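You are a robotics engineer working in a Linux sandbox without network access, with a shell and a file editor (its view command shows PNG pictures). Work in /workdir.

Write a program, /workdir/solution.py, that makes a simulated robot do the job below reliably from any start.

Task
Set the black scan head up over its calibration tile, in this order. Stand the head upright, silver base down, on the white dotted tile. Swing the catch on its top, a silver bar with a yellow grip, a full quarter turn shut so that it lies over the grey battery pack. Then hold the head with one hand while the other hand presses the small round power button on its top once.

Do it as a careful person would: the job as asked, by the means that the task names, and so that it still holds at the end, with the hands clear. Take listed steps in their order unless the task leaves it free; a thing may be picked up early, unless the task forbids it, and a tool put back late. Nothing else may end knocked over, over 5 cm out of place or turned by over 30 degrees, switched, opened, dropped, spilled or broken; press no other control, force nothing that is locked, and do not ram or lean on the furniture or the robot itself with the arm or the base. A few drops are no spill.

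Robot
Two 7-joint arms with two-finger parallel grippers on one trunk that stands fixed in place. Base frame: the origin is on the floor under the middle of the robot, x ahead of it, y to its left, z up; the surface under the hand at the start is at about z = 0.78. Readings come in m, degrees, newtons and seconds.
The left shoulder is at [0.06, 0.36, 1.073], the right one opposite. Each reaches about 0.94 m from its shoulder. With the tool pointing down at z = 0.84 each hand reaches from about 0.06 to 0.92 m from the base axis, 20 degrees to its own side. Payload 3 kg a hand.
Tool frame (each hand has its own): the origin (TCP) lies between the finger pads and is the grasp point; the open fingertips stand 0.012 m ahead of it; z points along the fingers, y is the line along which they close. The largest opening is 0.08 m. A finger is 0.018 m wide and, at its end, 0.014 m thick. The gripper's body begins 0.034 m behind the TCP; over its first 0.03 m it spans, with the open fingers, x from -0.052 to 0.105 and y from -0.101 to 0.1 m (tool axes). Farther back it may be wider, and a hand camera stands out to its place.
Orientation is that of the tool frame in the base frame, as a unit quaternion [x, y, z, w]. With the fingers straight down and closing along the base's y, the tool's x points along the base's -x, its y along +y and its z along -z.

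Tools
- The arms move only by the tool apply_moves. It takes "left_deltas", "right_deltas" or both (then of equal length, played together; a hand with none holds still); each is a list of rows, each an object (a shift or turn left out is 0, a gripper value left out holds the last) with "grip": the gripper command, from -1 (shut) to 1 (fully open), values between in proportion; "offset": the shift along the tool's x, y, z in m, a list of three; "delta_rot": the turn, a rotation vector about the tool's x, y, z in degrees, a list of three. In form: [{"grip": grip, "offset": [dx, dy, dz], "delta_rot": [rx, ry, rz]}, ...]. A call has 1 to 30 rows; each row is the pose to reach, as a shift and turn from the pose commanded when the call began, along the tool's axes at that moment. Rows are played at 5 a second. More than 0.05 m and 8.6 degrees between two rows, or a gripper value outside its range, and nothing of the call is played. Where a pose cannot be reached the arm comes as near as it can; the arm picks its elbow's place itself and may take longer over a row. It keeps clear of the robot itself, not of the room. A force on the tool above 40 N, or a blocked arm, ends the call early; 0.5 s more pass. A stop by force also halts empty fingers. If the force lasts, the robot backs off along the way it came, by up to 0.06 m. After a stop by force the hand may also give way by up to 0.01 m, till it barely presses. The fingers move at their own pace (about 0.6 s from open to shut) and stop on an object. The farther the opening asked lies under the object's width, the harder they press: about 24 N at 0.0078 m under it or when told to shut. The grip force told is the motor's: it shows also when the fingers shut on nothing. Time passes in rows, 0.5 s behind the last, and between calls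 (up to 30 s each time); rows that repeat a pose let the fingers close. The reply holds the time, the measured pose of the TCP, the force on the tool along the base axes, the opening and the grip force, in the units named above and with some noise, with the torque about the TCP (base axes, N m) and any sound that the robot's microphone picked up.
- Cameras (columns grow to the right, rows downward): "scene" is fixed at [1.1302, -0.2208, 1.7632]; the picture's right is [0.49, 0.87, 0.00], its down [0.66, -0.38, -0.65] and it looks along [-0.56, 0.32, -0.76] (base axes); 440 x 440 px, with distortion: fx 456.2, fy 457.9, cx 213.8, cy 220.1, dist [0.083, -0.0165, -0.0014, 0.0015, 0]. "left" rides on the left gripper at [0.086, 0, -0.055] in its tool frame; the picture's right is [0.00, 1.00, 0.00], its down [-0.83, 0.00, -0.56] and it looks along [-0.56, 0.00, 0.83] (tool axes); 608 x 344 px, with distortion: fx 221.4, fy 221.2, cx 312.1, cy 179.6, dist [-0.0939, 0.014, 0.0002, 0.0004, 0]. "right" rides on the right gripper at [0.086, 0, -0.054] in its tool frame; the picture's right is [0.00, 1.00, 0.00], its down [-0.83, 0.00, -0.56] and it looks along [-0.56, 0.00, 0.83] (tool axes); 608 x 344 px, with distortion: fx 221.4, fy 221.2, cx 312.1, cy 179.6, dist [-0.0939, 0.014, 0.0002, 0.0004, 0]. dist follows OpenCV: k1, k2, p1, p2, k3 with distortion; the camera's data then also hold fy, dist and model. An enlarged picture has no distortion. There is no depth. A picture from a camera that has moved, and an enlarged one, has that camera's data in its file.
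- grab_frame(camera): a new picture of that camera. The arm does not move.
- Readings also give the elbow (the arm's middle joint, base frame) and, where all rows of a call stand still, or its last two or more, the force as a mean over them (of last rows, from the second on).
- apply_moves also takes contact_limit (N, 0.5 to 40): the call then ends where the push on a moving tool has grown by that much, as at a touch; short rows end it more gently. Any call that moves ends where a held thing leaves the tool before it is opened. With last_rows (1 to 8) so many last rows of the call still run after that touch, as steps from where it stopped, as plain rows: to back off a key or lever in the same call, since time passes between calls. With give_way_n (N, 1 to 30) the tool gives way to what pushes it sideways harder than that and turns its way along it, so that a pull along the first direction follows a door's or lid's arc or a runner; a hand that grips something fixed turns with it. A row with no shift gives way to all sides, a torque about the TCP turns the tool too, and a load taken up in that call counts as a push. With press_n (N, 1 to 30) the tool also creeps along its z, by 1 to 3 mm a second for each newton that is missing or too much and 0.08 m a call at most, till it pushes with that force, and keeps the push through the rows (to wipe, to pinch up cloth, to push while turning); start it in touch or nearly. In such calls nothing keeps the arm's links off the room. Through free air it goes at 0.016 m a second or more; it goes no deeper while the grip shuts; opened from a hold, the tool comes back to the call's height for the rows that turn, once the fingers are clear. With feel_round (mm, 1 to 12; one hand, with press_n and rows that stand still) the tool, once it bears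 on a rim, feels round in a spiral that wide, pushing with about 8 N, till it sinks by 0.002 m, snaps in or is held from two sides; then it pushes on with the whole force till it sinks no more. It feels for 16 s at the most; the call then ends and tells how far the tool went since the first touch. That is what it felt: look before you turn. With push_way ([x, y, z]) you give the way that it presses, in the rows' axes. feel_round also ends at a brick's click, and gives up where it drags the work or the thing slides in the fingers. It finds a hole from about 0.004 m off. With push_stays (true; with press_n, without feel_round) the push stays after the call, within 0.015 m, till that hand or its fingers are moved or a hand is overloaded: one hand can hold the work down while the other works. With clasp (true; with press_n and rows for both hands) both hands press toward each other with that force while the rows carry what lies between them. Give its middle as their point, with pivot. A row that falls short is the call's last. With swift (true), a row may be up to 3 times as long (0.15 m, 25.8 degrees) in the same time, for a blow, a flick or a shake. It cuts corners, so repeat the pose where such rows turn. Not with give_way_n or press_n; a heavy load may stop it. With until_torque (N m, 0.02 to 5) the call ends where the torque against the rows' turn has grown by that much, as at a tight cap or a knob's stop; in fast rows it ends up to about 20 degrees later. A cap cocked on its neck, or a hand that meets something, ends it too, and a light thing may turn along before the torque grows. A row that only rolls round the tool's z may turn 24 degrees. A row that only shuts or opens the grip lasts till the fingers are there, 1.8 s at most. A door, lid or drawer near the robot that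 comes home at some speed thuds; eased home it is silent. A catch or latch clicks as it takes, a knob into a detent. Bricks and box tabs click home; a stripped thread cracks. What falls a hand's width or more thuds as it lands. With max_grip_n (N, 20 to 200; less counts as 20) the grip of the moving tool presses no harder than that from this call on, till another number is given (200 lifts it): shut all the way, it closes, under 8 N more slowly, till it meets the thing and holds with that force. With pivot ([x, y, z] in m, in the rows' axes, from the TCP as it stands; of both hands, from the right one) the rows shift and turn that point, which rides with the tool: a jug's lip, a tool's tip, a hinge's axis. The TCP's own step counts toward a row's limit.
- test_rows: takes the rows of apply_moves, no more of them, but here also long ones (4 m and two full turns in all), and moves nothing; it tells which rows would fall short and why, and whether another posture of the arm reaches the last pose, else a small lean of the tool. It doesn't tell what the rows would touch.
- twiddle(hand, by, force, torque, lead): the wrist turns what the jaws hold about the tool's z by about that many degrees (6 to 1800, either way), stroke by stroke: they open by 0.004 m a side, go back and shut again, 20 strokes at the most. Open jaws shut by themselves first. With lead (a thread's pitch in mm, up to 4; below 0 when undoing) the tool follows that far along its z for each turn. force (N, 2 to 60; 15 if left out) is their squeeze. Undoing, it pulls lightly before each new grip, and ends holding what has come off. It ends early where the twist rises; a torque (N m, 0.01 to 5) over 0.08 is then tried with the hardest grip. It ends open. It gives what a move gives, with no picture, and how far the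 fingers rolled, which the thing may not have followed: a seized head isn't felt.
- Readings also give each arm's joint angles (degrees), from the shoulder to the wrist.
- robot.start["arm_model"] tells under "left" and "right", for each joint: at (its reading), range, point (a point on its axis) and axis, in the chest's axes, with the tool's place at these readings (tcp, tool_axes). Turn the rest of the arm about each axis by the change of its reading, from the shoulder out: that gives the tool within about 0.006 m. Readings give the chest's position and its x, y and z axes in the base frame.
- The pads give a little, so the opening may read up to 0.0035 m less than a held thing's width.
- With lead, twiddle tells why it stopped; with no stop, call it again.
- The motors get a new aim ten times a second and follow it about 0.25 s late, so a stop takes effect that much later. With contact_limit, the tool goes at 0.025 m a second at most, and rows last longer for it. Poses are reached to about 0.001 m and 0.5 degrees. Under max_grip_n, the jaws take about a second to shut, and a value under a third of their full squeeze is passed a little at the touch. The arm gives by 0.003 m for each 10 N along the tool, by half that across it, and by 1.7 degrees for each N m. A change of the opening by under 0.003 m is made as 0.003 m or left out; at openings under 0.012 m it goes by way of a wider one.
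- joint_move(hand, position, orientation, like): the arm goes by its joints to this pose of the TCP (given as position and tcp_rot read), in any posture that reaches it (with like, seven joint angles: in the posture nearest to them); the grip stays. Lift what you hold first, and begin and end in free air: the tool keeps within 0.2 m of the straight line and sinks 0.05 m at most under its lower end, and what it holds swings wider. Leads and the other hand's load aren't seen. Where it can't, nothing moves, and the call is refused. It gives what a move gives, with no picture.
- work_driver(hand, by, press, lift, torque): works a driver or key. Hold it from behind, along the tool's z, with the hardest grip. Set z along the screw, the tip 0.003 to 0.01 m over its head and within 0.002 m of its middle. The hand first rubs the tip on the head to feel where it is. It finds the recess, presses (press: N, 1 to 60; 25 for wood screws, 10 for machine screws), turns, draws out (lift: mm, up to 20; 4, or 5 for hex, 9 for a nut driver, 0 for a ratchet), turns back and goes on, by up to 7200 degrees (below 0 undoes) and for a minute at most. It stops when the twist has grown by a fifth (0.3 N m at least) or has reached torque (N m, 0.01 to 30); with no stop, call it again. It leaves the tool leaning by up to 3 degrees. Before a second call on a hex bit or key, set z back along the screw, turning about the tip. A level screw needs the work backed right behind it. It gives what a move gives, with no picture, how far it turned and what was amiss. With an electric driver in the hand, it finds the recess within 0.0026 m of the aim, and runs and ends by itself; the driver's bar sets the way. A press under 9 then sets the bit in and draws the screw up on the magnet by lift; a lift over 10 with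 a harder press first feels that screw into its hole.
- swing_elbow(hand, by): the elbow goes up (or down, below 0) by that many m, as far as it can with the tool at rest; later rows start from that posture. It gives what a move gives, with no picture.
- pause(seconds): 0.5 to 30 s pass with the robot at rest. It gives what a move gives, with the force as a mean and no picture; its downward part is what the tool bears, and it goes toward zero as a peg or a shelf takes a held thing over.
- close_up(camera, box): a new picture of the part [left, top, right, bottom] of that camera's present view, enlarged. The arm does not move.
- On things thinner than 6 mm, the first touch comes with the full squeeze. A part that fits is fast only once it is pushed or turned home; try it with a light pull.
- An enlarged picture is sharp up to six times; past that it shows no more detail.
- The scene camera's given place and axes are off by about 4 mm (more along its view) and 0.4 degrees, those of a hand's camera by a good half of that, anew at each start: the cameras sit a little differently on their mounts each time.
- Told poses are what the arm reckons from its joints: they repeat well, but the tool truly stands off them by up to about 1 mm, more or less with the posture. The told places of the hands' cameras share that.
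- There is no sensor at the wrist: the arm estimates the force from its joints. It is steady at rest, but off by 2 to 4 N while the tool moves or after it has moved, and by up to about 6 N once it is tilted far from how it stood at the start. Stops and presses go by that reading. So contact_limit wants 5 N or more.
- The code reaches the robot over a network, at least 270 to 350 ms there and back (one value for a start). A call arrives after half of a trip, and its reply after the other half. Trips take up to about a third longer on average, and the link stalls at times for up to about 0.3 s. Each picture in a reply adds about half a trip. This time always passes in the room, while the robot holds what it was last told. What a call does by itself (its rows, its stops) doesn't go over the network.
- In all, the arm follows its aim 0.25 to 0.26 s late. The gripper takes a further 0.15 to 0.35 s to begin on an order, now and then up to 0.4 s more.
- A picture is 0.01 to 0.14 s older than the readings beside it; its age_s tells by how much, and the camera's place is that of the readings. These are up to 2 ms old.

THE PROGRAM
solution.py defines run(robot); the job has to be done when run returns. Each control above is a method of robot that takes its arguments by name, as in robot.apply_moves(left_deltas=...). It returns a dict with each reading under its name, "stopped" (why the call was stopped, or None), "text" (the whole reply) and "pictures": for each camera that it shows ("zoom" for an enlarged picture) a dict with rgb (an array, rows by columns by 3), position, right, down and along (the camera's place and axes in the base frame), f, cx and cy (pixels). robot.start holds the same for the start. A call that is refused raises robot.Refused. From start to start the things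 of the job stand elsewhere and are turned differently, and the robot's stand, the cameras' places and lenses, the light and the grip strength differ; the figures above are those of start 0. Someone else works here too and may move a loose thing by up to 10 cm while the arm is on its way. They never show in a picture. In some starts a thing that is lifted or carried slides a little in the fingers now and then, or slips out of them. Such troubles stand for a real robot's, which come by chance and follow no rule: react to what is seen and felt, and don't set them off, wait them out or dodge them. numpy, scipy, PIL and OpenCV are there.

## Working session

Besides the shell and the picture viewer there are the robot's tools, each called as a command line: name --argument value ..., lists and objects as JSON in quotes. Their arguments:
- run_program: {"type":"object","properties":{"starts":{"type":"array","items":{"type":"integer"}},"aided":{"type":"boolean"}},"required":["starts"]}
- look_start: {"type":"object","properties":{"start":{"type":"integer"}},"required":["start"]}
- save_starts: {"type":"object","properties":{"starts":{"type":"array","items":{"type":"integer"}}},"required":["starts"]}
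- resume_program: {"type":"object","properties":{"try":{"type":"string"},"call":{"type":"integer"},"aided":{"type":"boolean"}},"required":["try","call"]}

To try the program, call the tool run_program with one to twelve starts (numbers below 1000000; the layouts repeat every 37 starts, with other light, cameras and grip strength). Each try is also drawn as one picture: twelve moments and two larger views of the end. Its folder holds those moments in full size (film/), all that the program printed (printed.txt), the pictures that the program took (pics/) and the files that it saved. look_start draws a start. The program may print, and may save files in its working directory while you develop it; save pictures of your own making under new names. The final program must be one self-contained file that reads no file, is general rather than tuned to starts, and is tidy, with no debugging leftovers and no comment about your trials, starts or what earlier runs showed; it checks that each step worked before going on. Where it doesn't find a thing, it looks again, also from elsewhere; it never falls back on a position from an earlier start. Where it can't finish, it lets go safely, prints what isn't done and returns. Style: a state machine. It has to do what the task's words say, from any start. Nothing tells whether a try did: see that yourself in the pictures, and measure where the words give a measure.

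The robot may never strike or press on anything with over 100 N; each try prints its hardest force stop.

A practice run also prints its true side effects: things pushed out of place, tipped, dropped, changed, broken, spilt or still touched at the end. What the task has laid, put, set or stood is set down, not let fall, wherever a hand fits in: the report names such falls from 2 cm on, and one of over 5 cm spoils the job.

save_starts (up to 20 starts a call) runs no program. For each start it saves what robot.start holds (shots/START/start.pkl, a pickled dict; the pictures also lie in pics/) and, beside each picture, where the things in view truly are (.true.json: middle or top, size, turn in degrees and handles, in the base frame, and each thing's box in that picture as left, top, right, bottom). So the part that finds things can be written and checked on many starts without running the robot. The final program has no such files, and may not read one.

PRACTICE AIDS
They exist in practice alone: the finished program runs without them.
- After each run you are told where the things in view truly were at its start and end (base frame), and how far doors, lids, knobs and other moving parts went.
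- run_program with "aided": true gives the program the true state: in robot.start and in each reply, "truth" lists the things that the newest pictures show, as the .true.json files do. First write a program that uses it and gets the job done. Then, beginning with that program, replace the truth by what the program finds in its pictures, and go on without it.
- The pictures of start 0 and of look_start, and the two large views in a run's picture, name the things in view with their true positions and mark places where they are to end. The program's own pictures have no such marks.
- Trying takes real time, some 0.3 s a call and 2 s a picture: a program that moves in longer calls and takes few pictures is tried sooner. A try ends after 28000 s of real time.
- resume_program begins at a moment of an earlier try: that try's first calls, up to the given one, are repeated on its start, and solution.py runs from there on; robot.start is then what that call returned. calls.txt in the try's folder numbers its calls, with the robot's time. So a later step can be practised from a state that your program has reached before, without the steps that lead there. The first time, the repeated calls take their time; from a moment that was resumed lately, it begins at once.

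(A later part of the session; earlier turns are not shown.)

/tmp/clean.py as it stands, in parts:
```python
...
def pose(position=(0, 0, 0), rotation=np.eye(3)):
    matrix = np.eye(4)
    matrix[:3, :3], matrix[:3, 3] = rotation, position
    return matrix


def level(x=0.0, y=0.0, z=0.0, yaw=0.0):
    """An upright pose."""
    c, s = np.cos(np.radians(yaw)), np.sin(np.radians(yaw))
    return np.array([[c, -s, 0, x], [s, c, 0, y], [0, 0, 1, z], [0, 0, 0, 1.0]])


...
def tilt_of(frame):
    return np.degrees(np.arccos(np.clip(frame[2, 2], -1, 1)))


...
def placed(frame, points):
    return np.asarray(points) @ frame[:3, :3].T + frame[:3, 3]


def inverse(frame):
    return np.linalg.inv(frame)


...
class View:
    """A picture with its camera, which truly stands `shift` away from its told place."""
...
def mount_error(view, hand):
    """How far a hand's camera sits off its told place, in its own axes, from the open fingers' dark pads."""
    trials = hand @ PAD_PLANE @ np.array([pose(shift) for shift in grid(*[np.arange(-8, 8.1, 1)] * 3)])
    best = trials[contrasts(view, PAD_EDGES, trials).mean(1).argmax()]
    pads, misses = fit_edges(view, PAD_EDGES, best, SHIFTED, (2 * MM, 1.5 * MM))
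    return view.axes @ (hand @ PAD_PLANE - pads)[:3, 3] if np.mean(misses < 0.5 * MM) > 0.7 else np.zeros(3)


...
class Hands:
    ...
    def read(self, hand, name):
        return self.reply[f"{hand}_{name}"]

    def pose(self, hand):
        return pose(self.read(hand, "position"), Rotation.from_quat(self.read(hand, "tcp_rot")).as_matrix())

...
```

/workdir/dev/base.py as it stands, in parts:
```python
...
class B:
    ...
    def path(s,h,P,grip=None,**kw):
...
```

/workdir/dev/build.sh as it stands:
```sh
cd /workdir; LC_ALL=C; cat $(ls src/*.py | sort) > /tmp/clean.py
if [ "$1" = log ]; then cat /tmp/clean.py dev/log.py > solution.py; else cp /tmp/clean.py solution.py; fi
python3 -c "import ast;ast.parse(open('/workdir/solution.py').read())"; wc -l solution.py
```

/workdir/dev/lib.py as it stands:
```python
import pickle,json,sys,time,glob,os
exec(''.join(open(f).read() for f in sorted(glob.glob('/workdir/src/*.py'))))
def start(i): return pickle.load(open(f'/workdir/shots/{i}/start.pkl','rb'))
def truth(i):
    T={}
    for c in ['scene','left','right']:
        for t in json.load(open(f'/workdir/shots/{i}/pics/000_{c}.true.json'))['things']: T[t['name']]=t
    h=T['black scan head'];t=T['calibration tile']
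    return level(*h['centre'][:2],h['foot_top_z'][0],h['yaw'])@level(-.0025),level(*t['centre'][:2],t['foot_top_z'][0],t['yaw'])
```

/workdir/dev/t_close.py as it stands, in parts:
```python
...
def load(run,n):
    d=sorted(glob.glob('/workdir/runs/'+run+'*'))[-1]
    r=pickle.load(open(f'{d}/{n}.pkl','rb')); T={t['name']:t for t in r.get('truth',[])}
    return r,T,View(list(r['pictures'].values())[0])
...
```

```bash
cd /workdir; cat src/b_vision.py
```

```text
# ---------------------------------------------------------------- the look of the head and the tile

def rectangle_edges(x0, x1, y0, y1, z, bright_inside):
    """Points on a level rectangle (mm), each with the direction in which it gets darker."""
    xs, ys = np.arange(x0 + 2, x1 - 1, 2.0), np.arange(y0 + 2, y1 - 1, 2.0)
    sides = [(grid(xs, y0, z), -90), (grid(xs, y1, z), 90), (grid(x0, ys, z), 180), (grid(x1, ys, z), 0)]
    sign = 1 if bright_inside else -1
    return np.vstack([np.hstack([points, np.tile(sign * unit(out), (len(points), 1))])
                      for points, out in sides])


def line_edges(start, end, count):
    """Points on a level line (mm) that has its dark side on the left."""
    points = np.linspace([*start, 0], [*end, 0], count)
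    return np.hstack([points * MM, np.tile(unit(bearing(points[-1] - points[0]) + 90), (count, 1))])


def circle_edges(x, y, z, radius, bright_inside, count):
    out = np.array([unit(angle) for angle in np.arange(count) * 360 / count])
    return np.hstack([(np.array([x, y, z]) + out * radius) * MM, out if bright_inside else -out])


LABEL_CENTRE = np.array([-38.2, 0, 176]) * MM
LABEL_EDGES = rectangle_edges(-61.4, -15.0, -15.2, 15.2, 176, True)
DISPLAY_EDGES = rectangle_edges(13.7, 70, -24.3, -2.6, 142.2, False)
HEAD_EDGES = np.vstack([LABEL_EDGES, DISPLAY_EDGES[DISPLAY_EDGES[:, 0] < 69 * MM],
                        circle_edges(5.2, 18, 142.5, 2.8, True, 8), circle_edges(5.2, 27, 142.5, 2.8, True, 8)])
HEAD_WHITE = grid(np.arange(-56, -19, 6), np.arange(-11, 12, 5.5), 176)
HEAD_DARK = np.vstack([grid(np.arange(-60, -14, 7), [-19.5, 19.5], 176), grid([-65, -11], [-12, 0, 12], 176),
                       grid(np.arange(20, 69, 8), [-30, 2, 32], 142), grid([22, 32, 66], [10, 18, 25], 142),
                       grid(np.arange(-66, -10, 9), [-32, 32], 140)])
HEAD_CYAN = grid(np.arange(19, 66, 3), [-15, -12], 142)
HEAD_YELLOW = grid([2, 6], [-2, 2], 197)
HEAD_BOXES = np.array([[[-30, -30, 0], [30, 30, 21]], [[-70, -52, 21], [78, 52, 60]],
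                       [[-74, -36, 60], [74, 36, 141]], [[-68, -22, 141], [-5, 22, 175]]]) * MM
HEAD_HULL = np.array([[[-81, -54, 0], [84, 54, 66]], [[-74, -36, 66], [84, 36, 143]],
                      [[-68, -25, 143], [-3, 25, 181]], [[-16, -20, 143], [11, 7, 198]]]) * MM
CATCH_BOXES = np.array([[[-50, -5, 177], [7, 5, 181]], [[-19, -4.5, 181], [7, 4.5, 197]]]) * MM
DISPLAY = grid(np.arange(17, 68, 1.5), np.arange(-18, -8, 1.5), 142)

TILE_DOTS = grid(np.arange(-36, 37, 12), np.arange(-23, 38, 12), 16)
TILE_RIM = rectangle_edges(-49.3, 49.3, -49.3, 49.3, 16, True)[::2]
TILE_EDGES = np.vstack([circle_edges(*dot / MM, 2.3, False, 4) for dot in TILE_DOTS])
TILE_LOOKALIKES = np.array([level(*(shift + [0, MM]), 0, yaw) @ level(0, -MM)
                            for shift in grid(*[np.arange(-24, 25, 12)] * 2) for yaw in range(0, 360, 90)])

PAD_PLANE = pose((9 * MM, 0, 0), np.roll(np.eye(3), 1, 0))
PAD_OUTLINE = np.vstack([line_edges((40.5, -14.3), (47, -7.5), 10), line_edges((49.4, -4.5), (49.4, 7), 12),
                         line_edges((47, 8.6), (41, 8.6), 5)])
PAD_EDGES = np.vstack([PAD_OUTLINE, PAD_OUTLINE * [-1, 1, 1, -1, 1, 1]])


def catch_frame(head, angle):
    """The frame of the catch, which lies along -x when shut (0) and along -y when open (90)."""
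    return head @ level(*PIVOT, angle)


def tile_picture(cell, blur):
    """The tile seen from above on a greyer ground, rows along y."""
    y, x = np.mgrid[-72:72.1:0.5, -72:72.1:0.5]
    picture = np.where(np.maximum(abs(x), abs(y)) < 49.5, 1.0, 0.7)
    for dot in TILE_DOTS / MM:
        picture[np.hypot(x - dot[0], y - dot[1]) < 2.3] = 0.15
    picture[(abs(x) < 38) & (abs(y + 39.5) < 2.5)] = 0.65
    picture = ndimage.gaussian_filter(picture, blur / MM / 0.5)
    every = round(cell / MM / 0.5)
    first = (len(picture) // 2) % every
    return picture[first::every, first::every].astype(np.float32)


def hidden(points, eye, frame, boxes):
    """Which points the boxes (corners in the given frame) hide from the eye."""
    start = placed(inverse(frame), points)[:, None]
    ray = placed(inverse(frame), eye) - start + 1e-9
    first, second = (boxes[:, 0] - start) / ray, (boxes[:, 1] - start) / ray
    enter, leave = np.minimum(first, second).max(-1), np.maximum(first, second).min(-1)
    return ((leave > np.maximum(enter, 0)) & (enter < 1)).any(-1)


# ---------------------------------------------------------------- pictures

class View:
    """A picture with its camera, which truly stands `shift` away from its told place."""

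    def __init__(self, picture, shift=0.0):
        self.data, self.shift = picture, shift
        self.eye = np.asarray(picture["position"], float) + shift
        self.axes = np.array([picture["right"], picture["down"], picture["along"]], float)
        self.rgb = picture["rgb"].astype(np.float32)
        self.grey = self.rgb.mean(-1)
        self.height, self.width = self.grey.shape

    def project(self, points):
        """Columns and rows of base-frame points; far outside for points that are out of sight."""
        local = (points - self.eye) @ self.axes.T
        depth = np.maximum(local[..., 2], 1e-3)
        x, y = local[..., 0] / depth, local[..., 1] / depth
        r2 = x * x + y * y
        k1, k2, p1, p2, k3 = self.data.get("dist", np.zeros(5))
        bend = np.minimum(r2, 4.0)
        scale = 1 + bend * (k1 + bend * (k2 + bend * k3))
        x, y = (x * scale + 2 * p1 * x * y + p2 * (bend + 2 * x * x),
                y * scale + 2 * p2 * x * y + p1 * (bend + 2 * y * y))
        pixels = np.stack([self.data["cx"] + self.data["f"] * x,
                           self.data["cy"] + self.data.get("fy", self.data["f"]) * y], -1) - 0.5
        return np.where((r2 < 4)[..., None] & (local[..., 2:] > 1e-3), pixels, -1e4)

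    def shows(self, points, border=1):
        pixels = self.project(points)
        return ((pixels >= border) & (pixels < np.array([self.width, self.height]) - 1 - border)).all(-1)

    def sample(self, image, points):
        """The image's values at an array of rows of points; NaN outside the picture."""
        return cv2.remap(image, self.project(points).astype(np.float32), None, cv2.INTER_LINEAR,
                         borderValue=(np.nan,) * 4)

    def grain(self, point):
        """How many metres a pixel covers at a point."""
        return max((point - self.eye) @ self.axes[2], 0.02) / self.data["f"]

    def distance(self, frame):
        return float(np.linalg.norm(frame[:3, 3] - self.eye))

    def box(self, point, radius):
        """The part of the picture round a point, or None if the point is out of sight."""
        if not self.shows(point, 3):
            return None
        half = max(radius / self.grain(point), self.height / 12) * np.array([self.width / self.height, 1])
        size = np.array([self.width, self.height])
        half = np.minimum(half, size / 2)
        middle = np.clip(self.project(point), half, size - half)
        return [int(round(v)) for v in (*(middle - half), *(middle + half))]


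def plane(centre, radius, cell, z):
    """A level square of points, rows along y."""
    steps = np.arange(-round(radius / cell), round(radius / cell) + 1) * cell
    x, y = np.meshgrid(centre[0] + steps, centre[1] + steps)
    return np.stack([x, y, np.full_like(x, z)], -1)


def peaks(score, spacing, count):
    """Row and column of the highest local maxima."""
    rows, columns = np.nonzero((score == ndimage.maximum_filter(score, spacing)) & (score > 0))
    return [(rows[i], columns[i]) for i in np.argsort(-score[rows, columns])[:count]]


def guess_heads(view, centre, radius, z):
    """Likely poses of a head whose foot stands at height z, as (score, pose), the best first."""
    cell = 3 * MM
    points = plane(centre, radius, cell, z + LABEL_CENTRE[2])
    smooth = cv2.GaussianBlur(view.rgb, (0, 0), max(0.5, 0.8 * MM / view.grain(points.mean((0, 1)))))
    light = np.log(smooth.mean(-1) + 10)
    flat = view.sample(light, points)
    flat[np.isnan(flat)] = light.mean()
    spots = cv2.GaussianBlur(flat, (0, 0), 3) - cv2.GaussianBlur(flat, (0, 0), 7)
    turns = np.array([level(yaw=yaw)[:3, :3] for yaw in range(0, 360, 6)])
    shifts = grid([-3, 0, 3], [-3, 0, 3], 0)
    parts = [HEAD_WHITE, HEAD_DARK, HEAD_CYAN, HEAD_YELLOW]
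    offsets = np.einsum("tij,pj->tpi", turns, np.vstack(parts) - LABEL_CENTRE)
    offsets = (offsets[:, None] + shifts[None, :, None]).reshape(len(turns) * len(shifts), -1, 3)
    guesses = []
    for row, column in peaks(spots, 9, 25):
        colours = view.sample(smooth, points[row, column] + offsets) + 10
        white, dark, cyan, yellow = np.split(colours, np.cumsum([len(part) for part in parts[:-1]]), 1)
        paper = np.nan_to_num(white, nan=10).mean(1)[:, None]
        dark, cyan, yellow = (np.nan_to_num(part / paper, nan=0.6) for part in (dark, cyan, yellow))
        evenness = np.nan_to_num(white / paper).mean(-1).std(1)
        score = (1 - np.minimum(dark.mean(-1), 1.2).mean(1) - evenness
                 + np.clip(2 * (cyan[..., 1:].min(-1) - cyan[..., 0]).mean(1), -0.1, 0.3)
                 + np.clip(0.5 * (yellow[..., :2].min(-1) - yellow[..., 2]).mean(1), -0.1, 0.2))
        best = np.argmax(score)
        turn, shift = turns[best // len(shifts)], shifts[best % len(shifts)]
        guesses.append((score[best], pose(points[row, column] + shift - turn @ LABEL_CENTRE, turn)))
    return sorted(guesses, key=lambda guess: -guess[0])


def guess_tiles(view, centre, radius, fine):
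    """Likely poses of the tile, as (score, pose), the best first. A fine search needs a close-up."""
    cell, blur, half, turns = ((1.5 * MM, 1.2 * MM, 33, np.arange(0, 360, 4)) if fine else
                               (3 * MM, 2.4 * MM, 20, np.arange(0, 360, 10)))
    points = plane(centre, radius + half * cell, cell, BENCH_Z + TILE_HEIGHT)
    smooth = cv2.GaussianBlur(view.grey, (0, 0), max(0.4, 0.5 * cell / view.grain(points.mean((0, 1)))))
    flat = view.sample(smooth, points)
    flat[np.isnan(flat)] = smooth.mean()
    model = tile_picture(cell, blur)

    def detail(image):
        return image / (cv2.GaussianBlur(image, (0, 0), 6) + 1e-3) if fine else image

    middle = len(model) // 2
    window = slice(middle - half, middle + half + 1)
    flat = detail(flat)
    scores = np.array([cv2.matchTemplate(
        flat + np.indices(flat.shape).sum(0).astype(np.float32) % 2 * 0.01 * flat.mean(),
        cv2.warpAffine(detail(model), cv2.getRotationMatrix2D((middle, middle), -float(turn), 1), model.shape,
                       borderMode=cv2.BORDER_REPLICATE)[window, window], cv2.TM_CCOEFF_NORMED)
        for turn in turns])
    best = scores.max(0)
    return [(best[row, column], level(*points[row + half, column + half, :2], BENCH_Z,
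                                      turns[np.argmax(scores[:, row, column])]))
            for row, column in peaks(best, 21, 6)]


def nudge(values):
    """A small change of pose: three shifts and a rotation vector in radians."""
    return pose(values[:3], Rotation.from_rotvec(values[3:]).as_matrix())


def fit_edges(view, edges, frame, freedom, widths):
    """Move a model so that its edges lie on the picture's.

    `freedom` tells how far the six parts of the pose may be expected to be off; the edges are
    sought within each of `widths` in turn. Gives the pose and how far each edge stays off.
    """
    points, normals = edges[:, :3], edges[:, 3:]
    grain = view.grain(placed(frame, points.mean(0)))
    change = np.zeros(6)

    def pixels(values, shift=0.0):
        return view.project(placed(frame @ nudge(values), points + shift))

    for width in widths:
        width = max(width, 3 * grain)
        smooth = cv2.GaussianBlur(view.grey, (0, 0), max(0.7, width / 6 / grain))
        offsets = np.linspace(-width, width, 25)
        profiles = view.sample(smooth, placed(frame @ nudge(change),
                                              points[:, None] + normals[:, None] * offsets[:, None]))
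        fall = np.nan_to_num((profiles[:, :-2] - profiles[:, 2:]) / (profiles.mean(1, keepdims=True) + 10))
        top = fall.max(1, keepdims=True)
        steep = np.maximum(fall - 0.6 * top, 1e-9)
        strength = np.clip(top[:, 0] / 0.08, 0, 1)
        seen = pixels(change, normals * (steep @ offsets[1:-1] / steep.sum(1))[:, None])
        along = pixels(change, np.cross(normals, [0, 0, MM])) - pixels(change)
        across = along[:, ::-1] * [1, -1] / (np.linalg.norm(along, axis=1, keepdims=True) + 1e-9)

        def errors(values):
            return ((pixels(values) - seen) * across).sum(1) * grain

        for scale in (width, width / 2, width / 4):
            error = errors(change)
            slope = np.column_stack([(errors(change + step) - error) * 1e3 for step in np.diag(freedom) * 1e-3])
            weight = strength / (1 + (error / scale) ** 2) ** 2 / (4 * grain) ** 2
            change = change - freedom * np.linalg.solve(slope.T * weight @ slope + np.eye(6),
                                                        slope.T * weight @ error + change / freedom)
    return frame @ nudge(change), np.where(strength > 0.3, abs(errors(change)), np.inf)


CLOSE = 0.45
LEANING = 6
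FLAT = np.array([0.02, 0.02, 1e-5, 1e-5, 1e-5, 0.2])
UPRIGHT = np.array([0.02, 0.02, 0.005, 1e-5, 1e-5, 0.2])
SHIFTED = np.array([0.01, 0.01, 0.01, 1e-5, 1e-5, 1e-5])
FREE = np.array([0.02, 0.02, 0.02, 0.2, 0.2, 0.2])
SHIFTS = np.array([level(*(LABEL_CENTRE + [x, y, 0]), turn / MM) @ pose(-LABEL_CENTRE)
                   for x, y, turn in grid(*[np.arange(-9, 9.1, 1.5)] * 3)])
LEANS = np.array([pose(LABEL_CENTRE, Rotation.from_rotvec([x, y, 0], degrees=True).as_matrix()) @ pose(-LABEL_CENTRE)
                  for x in np.arange(-21, 22, 3) for y in np.arange(-21, 22, 3)])


def in_sight(view, points, head, angle):
    """Which of the points on the head's top are in the picture, with neither pack nor catch before them."""
    points = placed(head, points + [0, 0, 0.5 * MM])
    fat = np.array([[-1.5, -1.5, 0], [1.5, 1.5, 0]]) * MM
    return (view.shows(points, 3) & ~hidden(points, view.eye, head, HEAD_BOXES + fat)
            & ~hidden(points, view.eye, catch_frame(head, angle), CATCH_BOXES + fat))


def stood_at(view, head, z):
    """The head moved along the line of sight to its label until its foot is at height z."""
    line = placed(head, LABEL_CENTRE) - view.eye
    return moved(head, line * (z - head[2, 3]) / line[2])


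def contrasts(view, edges, trials):
    """How well the picture shows a model's edges at each of many poses."""
    sides = np.vstack([edges[:, :3] - 1.5 * MM * edges[:, 3:], edges[:, :3] + 1.5 * MM * edges[:, 3:]])
    light = view.sample(view.grey, sides @ trials[:, :3, :3].transpose(0, 2, 1) + trials[:, None, :3, 3])
    bright, dark = np.split(light, 2, 1)
    return np.nan_to_num((bright - dark) / (bright + dark + 20))


def sharpest(view, trials, angle):
    """Of many like poses of the head, the one whose edges show the most contrast, as (contrast, pose)."""
    edges = HEAD_EDGES[in_sight(view, HEAD_EDGES[:, :3], trials[len(trials) // 2], angle)]
    if len(edges) < 40:
        return 0.0, trials[len(trials) // 2]
    contrast = contrasts(view, edges, trials).mean(1) - 0.3 * (1 - trials[:, 2, 2])
    return contrast.max(), trials[contrast.argmax()]


def fit_head(view, guess, angle, freedom):
    """The head's pose at a close guess, and the share of its label's rim that bears it out."""
    visible = in_sight(view, HEAD_EDGES[:, :3], guess, angle)
    on_label = (np.arange(len(HEAD_EDGES)) < len(LABEL_EDGES))[visible]
    if on_label.sum() < 0.6 * len(LABEL_EDGES):
        return guess, 0.0
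    head, misses = fit_edges(view, HEAD_EDGES[visible], guess, freedom, (2.5 * MM, 1.5 * MM, 1.5 * MM))
    return head, np.mean(misses[on_label] < 1.5 * MM)


def best_of(trials):
    return max(trials, key=lambda trial: trial[0])[1]


def standing_head(view, guess, angle, heights):
    """The pose of a head that stands at one of the heights or leans, with its share as above."""
    guess = level(*guess[:3, 3], yaw_of(guess)) if tilt_of(guess) < LEANING else guess
    upright = best_of(sharpest(view, stood_at(view, guess, z) @ SHIFTS, angle) for z in heights)
    if view.distance(upright) < CLOSE:
        leaning = best_of(sharpest(view, stood_at(view, upright, upright[2, 3] + rise) @ LEANS, angle)
                          for rise in np.arange(-12, 13, 4) * MM)
        leaning, share = fit_head(view, sharpest(view, leaning @ SHIFTS, angle)[1], angle, FREE)
        if tilt_of(leaning) >= LEANING and share > 0.7:
            return leaning, share
    head, share = fit_head(view, level(*upright[:3, 3], yaw_of(upright)), angle, UPRIGHT)
    return at_height(head, upright[2, 3]), share


def held_head(view, guess, angle):
    """The pose of the head in the fingers, where it may have slipped or swung; or None."""
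    head = best_of(sharpest(view, stood_at(view, guess, guess[2, 3] + rise) @ SHIFTS, angle)
                   for rise in np.arange(-16, 5, 4) * MM)
    head, share = fit_head(view, fit_head(view, head, angle, FREE)[0], angle, FREE)
    return head if share > 0.8 else None


def fit_tile(view, guess):
    """The tile's pose near a guess, and the share of its dots that the picture bears out.

    The dots fit as well when they are shifted or turned onto each other; the rim decides.
    """
    edges = np.vstack([TILE_EDGES, TILE_RIM])
    trials = fit_edges(view, TILE_EDGES, guess, FLAT, (3 * MM, 2 * MM))[0] @ TILE_LOOKALIKES
    best = trials[np.clip(contrasts(view, edges, trials), -0.1, 0.1).mean(1).argmax()]
    tile, misses = fit_edges(view, edges, best, FLAT, (2 * MM,))
    return tile, np.mean(misses[:len(TILE_EDGES)] < 1.1 * MM)


def mount_error(view, hand):
    """How far a hand's camera sits off its told place, in its own axes, from the open fingers' dark pads."""
    trials = hand @ PAD_PLANE @ np.array([pose(shift) for shift in grid(*[np.arange(-8, 8.1, 1)] * 3)])
    best = trials[contrasts(view, PAD_EDGES, trials).mean(1).argmax()]
    pads, misses = fit_edges(view, PAD_EDGES, best, SHIFTED, (2 * MM, 1.5 * MM))
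    return view.axes @ (hand @ PAD_PLANE - pads)[:3, 3] if np.mean(misses < 0.5 * MM) > 0.7 else np.zeros(3)


def catch_angle(view, head, known):
    """How far the catch stands open, from the outline of its yellow grip; None if that is not seen.

    A flat view tells too little to change what is known.
    """
    points = placed(head, plane(PIVOT, 45 * MM, MM, 180 * MM))
    colours = np.nan_to_num(view.sample(view.rgb, points)) + 20
    yellow = np.clip(colours[..., :2].min(-1) / colours[..., 2] - 1.3, 0, 0.5)
    angles = np.arange(-6, 97, 2)
    scores = [cv2.matchTemplate(yellow, hidden(points[2:-2, 2:-2].reshape(-1, 3), view.eye, catch_frame(head, angle),
                                               CATCH_BOXES[1:]).reshape(len(points) - 4, -1).astype(np.float32),
                                cv2.TM_CCOEFF_NORMED).max() for angle in angles]
    if max(scores) < 0.55:
        return None
    line = view.eye - points.mean((0, 1))
    return float(np.clip(angles[np.argmax(scores)], 0, 90)) if line[2] > 0.55 * np.linalg.norm(line) else known


def display_lit(view, head, angle):
    """Whether the head's display shows text; None if it is out of sight."""
    points = DISPLAY[in_sight(view, DISPLAY, head, angle)]
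    if len(points) < 0.3 * len(DISPLAY):
        return None
    colours = view.sample(view.rgb, placed(head, points)[None])[0]
    return bool(np.percentile(colours[:, 1:].min(-1) - colours[:, 0], 90) > 18)
```

```bash
cd /workdir; sh dev/build.sh >/dev/null; cat dev/t_hang.py | head -30; ls runs/056_start8 runs/056_start9 runs/056_start19 | tr '\n' ' '; python3 - <<'E'
import pickle
r=pickle.load(open('/workdir/runs/056_start8/p031.pkl','rb'))
print([t for t in r['truth'] if 'head' in t['name']])
print(r.keys())
E
```

```text
exec(open('/workdir/dev/lib.py').read())
for i in map(int,sys.argv[1:]):
    s=start(i); H,T=truth(i); home=T; P=Planner({h:Arm(h,s) for h in HANDS},Bench([(c,View(p)) for c,p in s['pictures'].items()],H,T)); out=[]
    p=P.choose(H,T,T,90); care=p.care
    while p:
        w=p.way; g=w.choice['goal']
        if w.choice['step']=='carry':
            a=P.arms[w.hand]; q=g@moved(CARRY_GRIP,[-.027,0,.013]); q2=at_height(g,CARRY_Z)@moved(CARRY_GRIP,[-.027,0,.013])
            out.append('%.0f>%.0f %s'%(a.spare([g@CARRY_GRIP])[0]*1e3,a.spare([q,q2]).min()*1e3,a.reaches([q,q2],.1)))
        if w.choice['step']=='drag': T=g.copy()
        else: H=g
        if H[2,3]>0.79: break
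        p=P.keep_to(p,H,T)
    print(i,care,out,flush=True)
runs/056_start19: calls.txt film film.png log.txt p001.pkl p002.pkl p003.pkl p008.pkl p010.pkl p015.pkl p017.pkl p018.pkl p019.pkl p020.pkl p024.pkl p025.pkl p027.pkl p031.pkl p037.pkl p038.pkl p039.pkl p040.pkl p041.pkl p042.pkl p043.pkl p044.pkl p045.pkl p046.pkl p047.pkl p052.pkl p054.pkl p059.pkl p061.pkl p065.pkl p070.pkl p075.pkl p082.pkl p088.pkl p090.pkl p104.pkl pics printed.txt raw.txt solution.py  runs/056_start8: calls.txt film film.png log.txt p001.pkl p002.pkl p003.pkl p008.pkl p010.pkl p015.pkl p017.pkl p018.pkl p019.pkl p020.pkl p021.pkl p022.pkl p023.pkl p024.pkl p028.pkl p029.pkl p031.pkl p035.pkl p044.pkl p045.pkl p046.pkl p047.pkl p048.pkl p049.pkl p050.pkl p051.pkl p052.pkl p053.pkl p054.pkl p055.pkl p056.pkl p057.pkl p058.pkl p061.pkl p062.pkl p063.pkl p064.pkl p065.pkl p066.pkl p067.pkl p068.pkl p069.pkl p070.pkl p071.pkl p072.pkl p075.pkl p076.pkl p077.pkl p078.pkl p079.pkl p080.pkl p081.pkl p082.pkl p083.pkl p084.pkl p085.pkl p086.pkl p089.pkl p090.pkl p091.pkl p092.pkl p093.pkl p094.pkl p095.pkl p096.pkl p097.pkl p098.pkl p099.pkl p102.pkl p103.pkl p104.pkl p105.pkl p106.pkl p107.pkl p108.pkl p109.pkl p110.pkl p111.pkl p112.pkl p113.pkl p114.pkl pics printed.txt raw.txt solution.py  runs/056_start9: calls.txt film film.png log.txt p001.pkl p002.pkl p003.pkl p004.pkl p009.pkl p011.pkl p016.pkl p018.pkl p019.pkl p020.pkl p021.pkl p025.pkl p026.pkl p028.pkl p032.pkl p038.pkl p039.pkl p040.pkl p041.pkl p042.pkl p043.pkl p044.pkl p045.pkl p046.pkl p047.pkl p048.pkl p053.pkl p055.pkl p060.pkl p062.pkl p066.pkl p071.pkl p076.pkl p083.pkl p089.pkl p091.pkl p105.pkl pics printed.txt raw.txt solution.py [{'name': 'black scan head', 'centre': [0.717, 0.188, 0.88], 'size': [0.163, 0.108, 0.177], 'yaw':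 61.0, 'tilt': 18, 'foot_top_z': [0.771, 0.989]}, {'name': 'scan head power button', 'centre': [0.714, 0.224, 0.946], 'handles': [[0.714, 0.223, 0.948]], 'moves': 'slides', 'axis': [0.15, 0.27, -0.95], 'now': -0.0, 'shut_open': [0.0, 0.002]}]
dict_keys(['stopped', 'text', 'taken', 'truth', 'pictures'])
```

```bash
cd /workdir; cat dev/lib.py | head -30; cat > dev/t_wide.py <<'E'
exec(open('/workdir/dev/lib.py').read())
import pickle,glob,time
from PIL import Image
ims=[]
for f in ['056_start8/p031','056_start8/p035','056_start9/p028','056_start9/p032','056_start19/p027','056_start19/p031']:
    r=pickle.load(open('/workdir/runs/'+f+'.pkl','rb')); p=r['pictures']['left']; ims.append(p['rgb'])
Image.fromarray(np.vstack([np.hstack(ims[i:i+2]) for i in (0,2,4)])).save('/workdir/dev/v.png')
E
python3 dev/t_wide.py
```

```text
import pickle,json,sys,time,glob,os
exec(''.join(open(f).read() for f in sorted(glob.glob('/workdir/src/*.py'))))
def start(i): return pickle.load(open(f'/workdir/shots/{i}/start.pkl','rb'))
def truth(i):
    T={}
    for c in ['scene','left','right']:
        for t in json.load(open(f'/workdir/shots/{i}/pics/000_{c}.true.json'))['things']: T[t['name']]=t
    h=T['black scan head'];t=T['calibration tile']
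    return level(*h['centre'][:2],h['foot_top_z'][0],h['yaw'])@level(-.0025),level(*t['centre'][:2],t['foot_top_z'][0],t['yaw'])
```

View /workdir/dev/v.png

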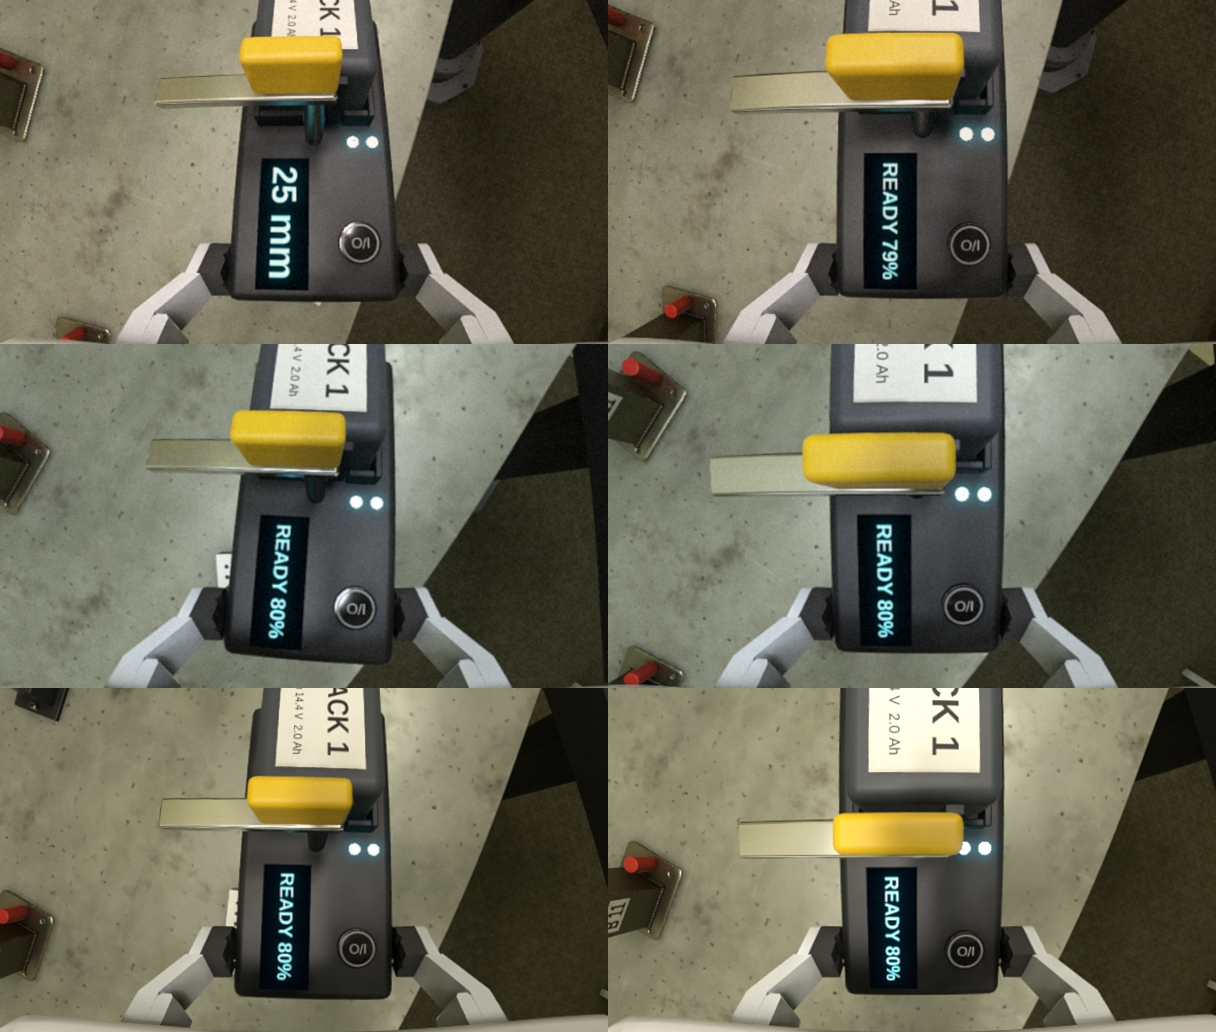

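```bash
cd /workdir; ls shots | tr '\n' ' '; cat > dev/t_wide.py <<'E'
exec(open('/workdir/dev/lib.py').read())
import re
def cases(pats):
    for d in sorted(sum((glob.glob('/workdir/runs/'+p) for p in pats),[])):
        st=int(d.split('start')[-1])
        if not os.path.exists(f'/workdir/shots/{st}/start.pkl') or not os.path.exists(d+'/log.txt'): continue
        s=start(st)
        for l in open(d+'/log.txt'):
            m=re.match(r'(\d+)\s+held',l)
            if not m: continue
            r=pickle.load(open(d+'/p%03d.pkl'%int(m[1]),'rb'))
            if 'truth' not in r: continue
            h,p=next(iter(r['pictures'].items()))
            T0=pose(s[h+'_position'],Rotation.from_quat(s[h+'_tcp_rot']).as_matrix()); v0=View(s['pictures'][h])
            e=mount_error(v0,T0); v=View(p,e@View(p).axes)
            C0=pose(v0.eye,v0.axes.T); C=pose(View(p).eye,v.axes.T)
            hand=C@inverse(C0)@T0
            t=[t for t in r['truth'] if t['name']=='black scan head']
            if t: yield d.split('/')[-1]+' '+m[1],v,hand,t[0]
def err(H,t):
    if H is None: return None
    c=placed(H,[.0025,0,.088]); return np.r_[(level(yaw=-t['yaw'])[:3,:3]@(c-t['centre']))*1e3,tilt_of(H)-t['tilt']].round(1)
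if __name__=='__main__':
    C=list(cases(sys.argv[1:])); pickle.dump([(n,v.data,v.shift,h,t) for n,v,h,t in C],open('/tmp/held.pkl','wb')); print(len(C))
E
python3 dev/t_wide.py '04*' '05*'
```

```text
0 1 10 11 12 13 14 15 16 17 18 19 2 20 21 22 227 23 24 25 251 26 27 28 29 3 30 31 32 33 34 35 36 37 38 39 4 5 6 7 8 9 102
```

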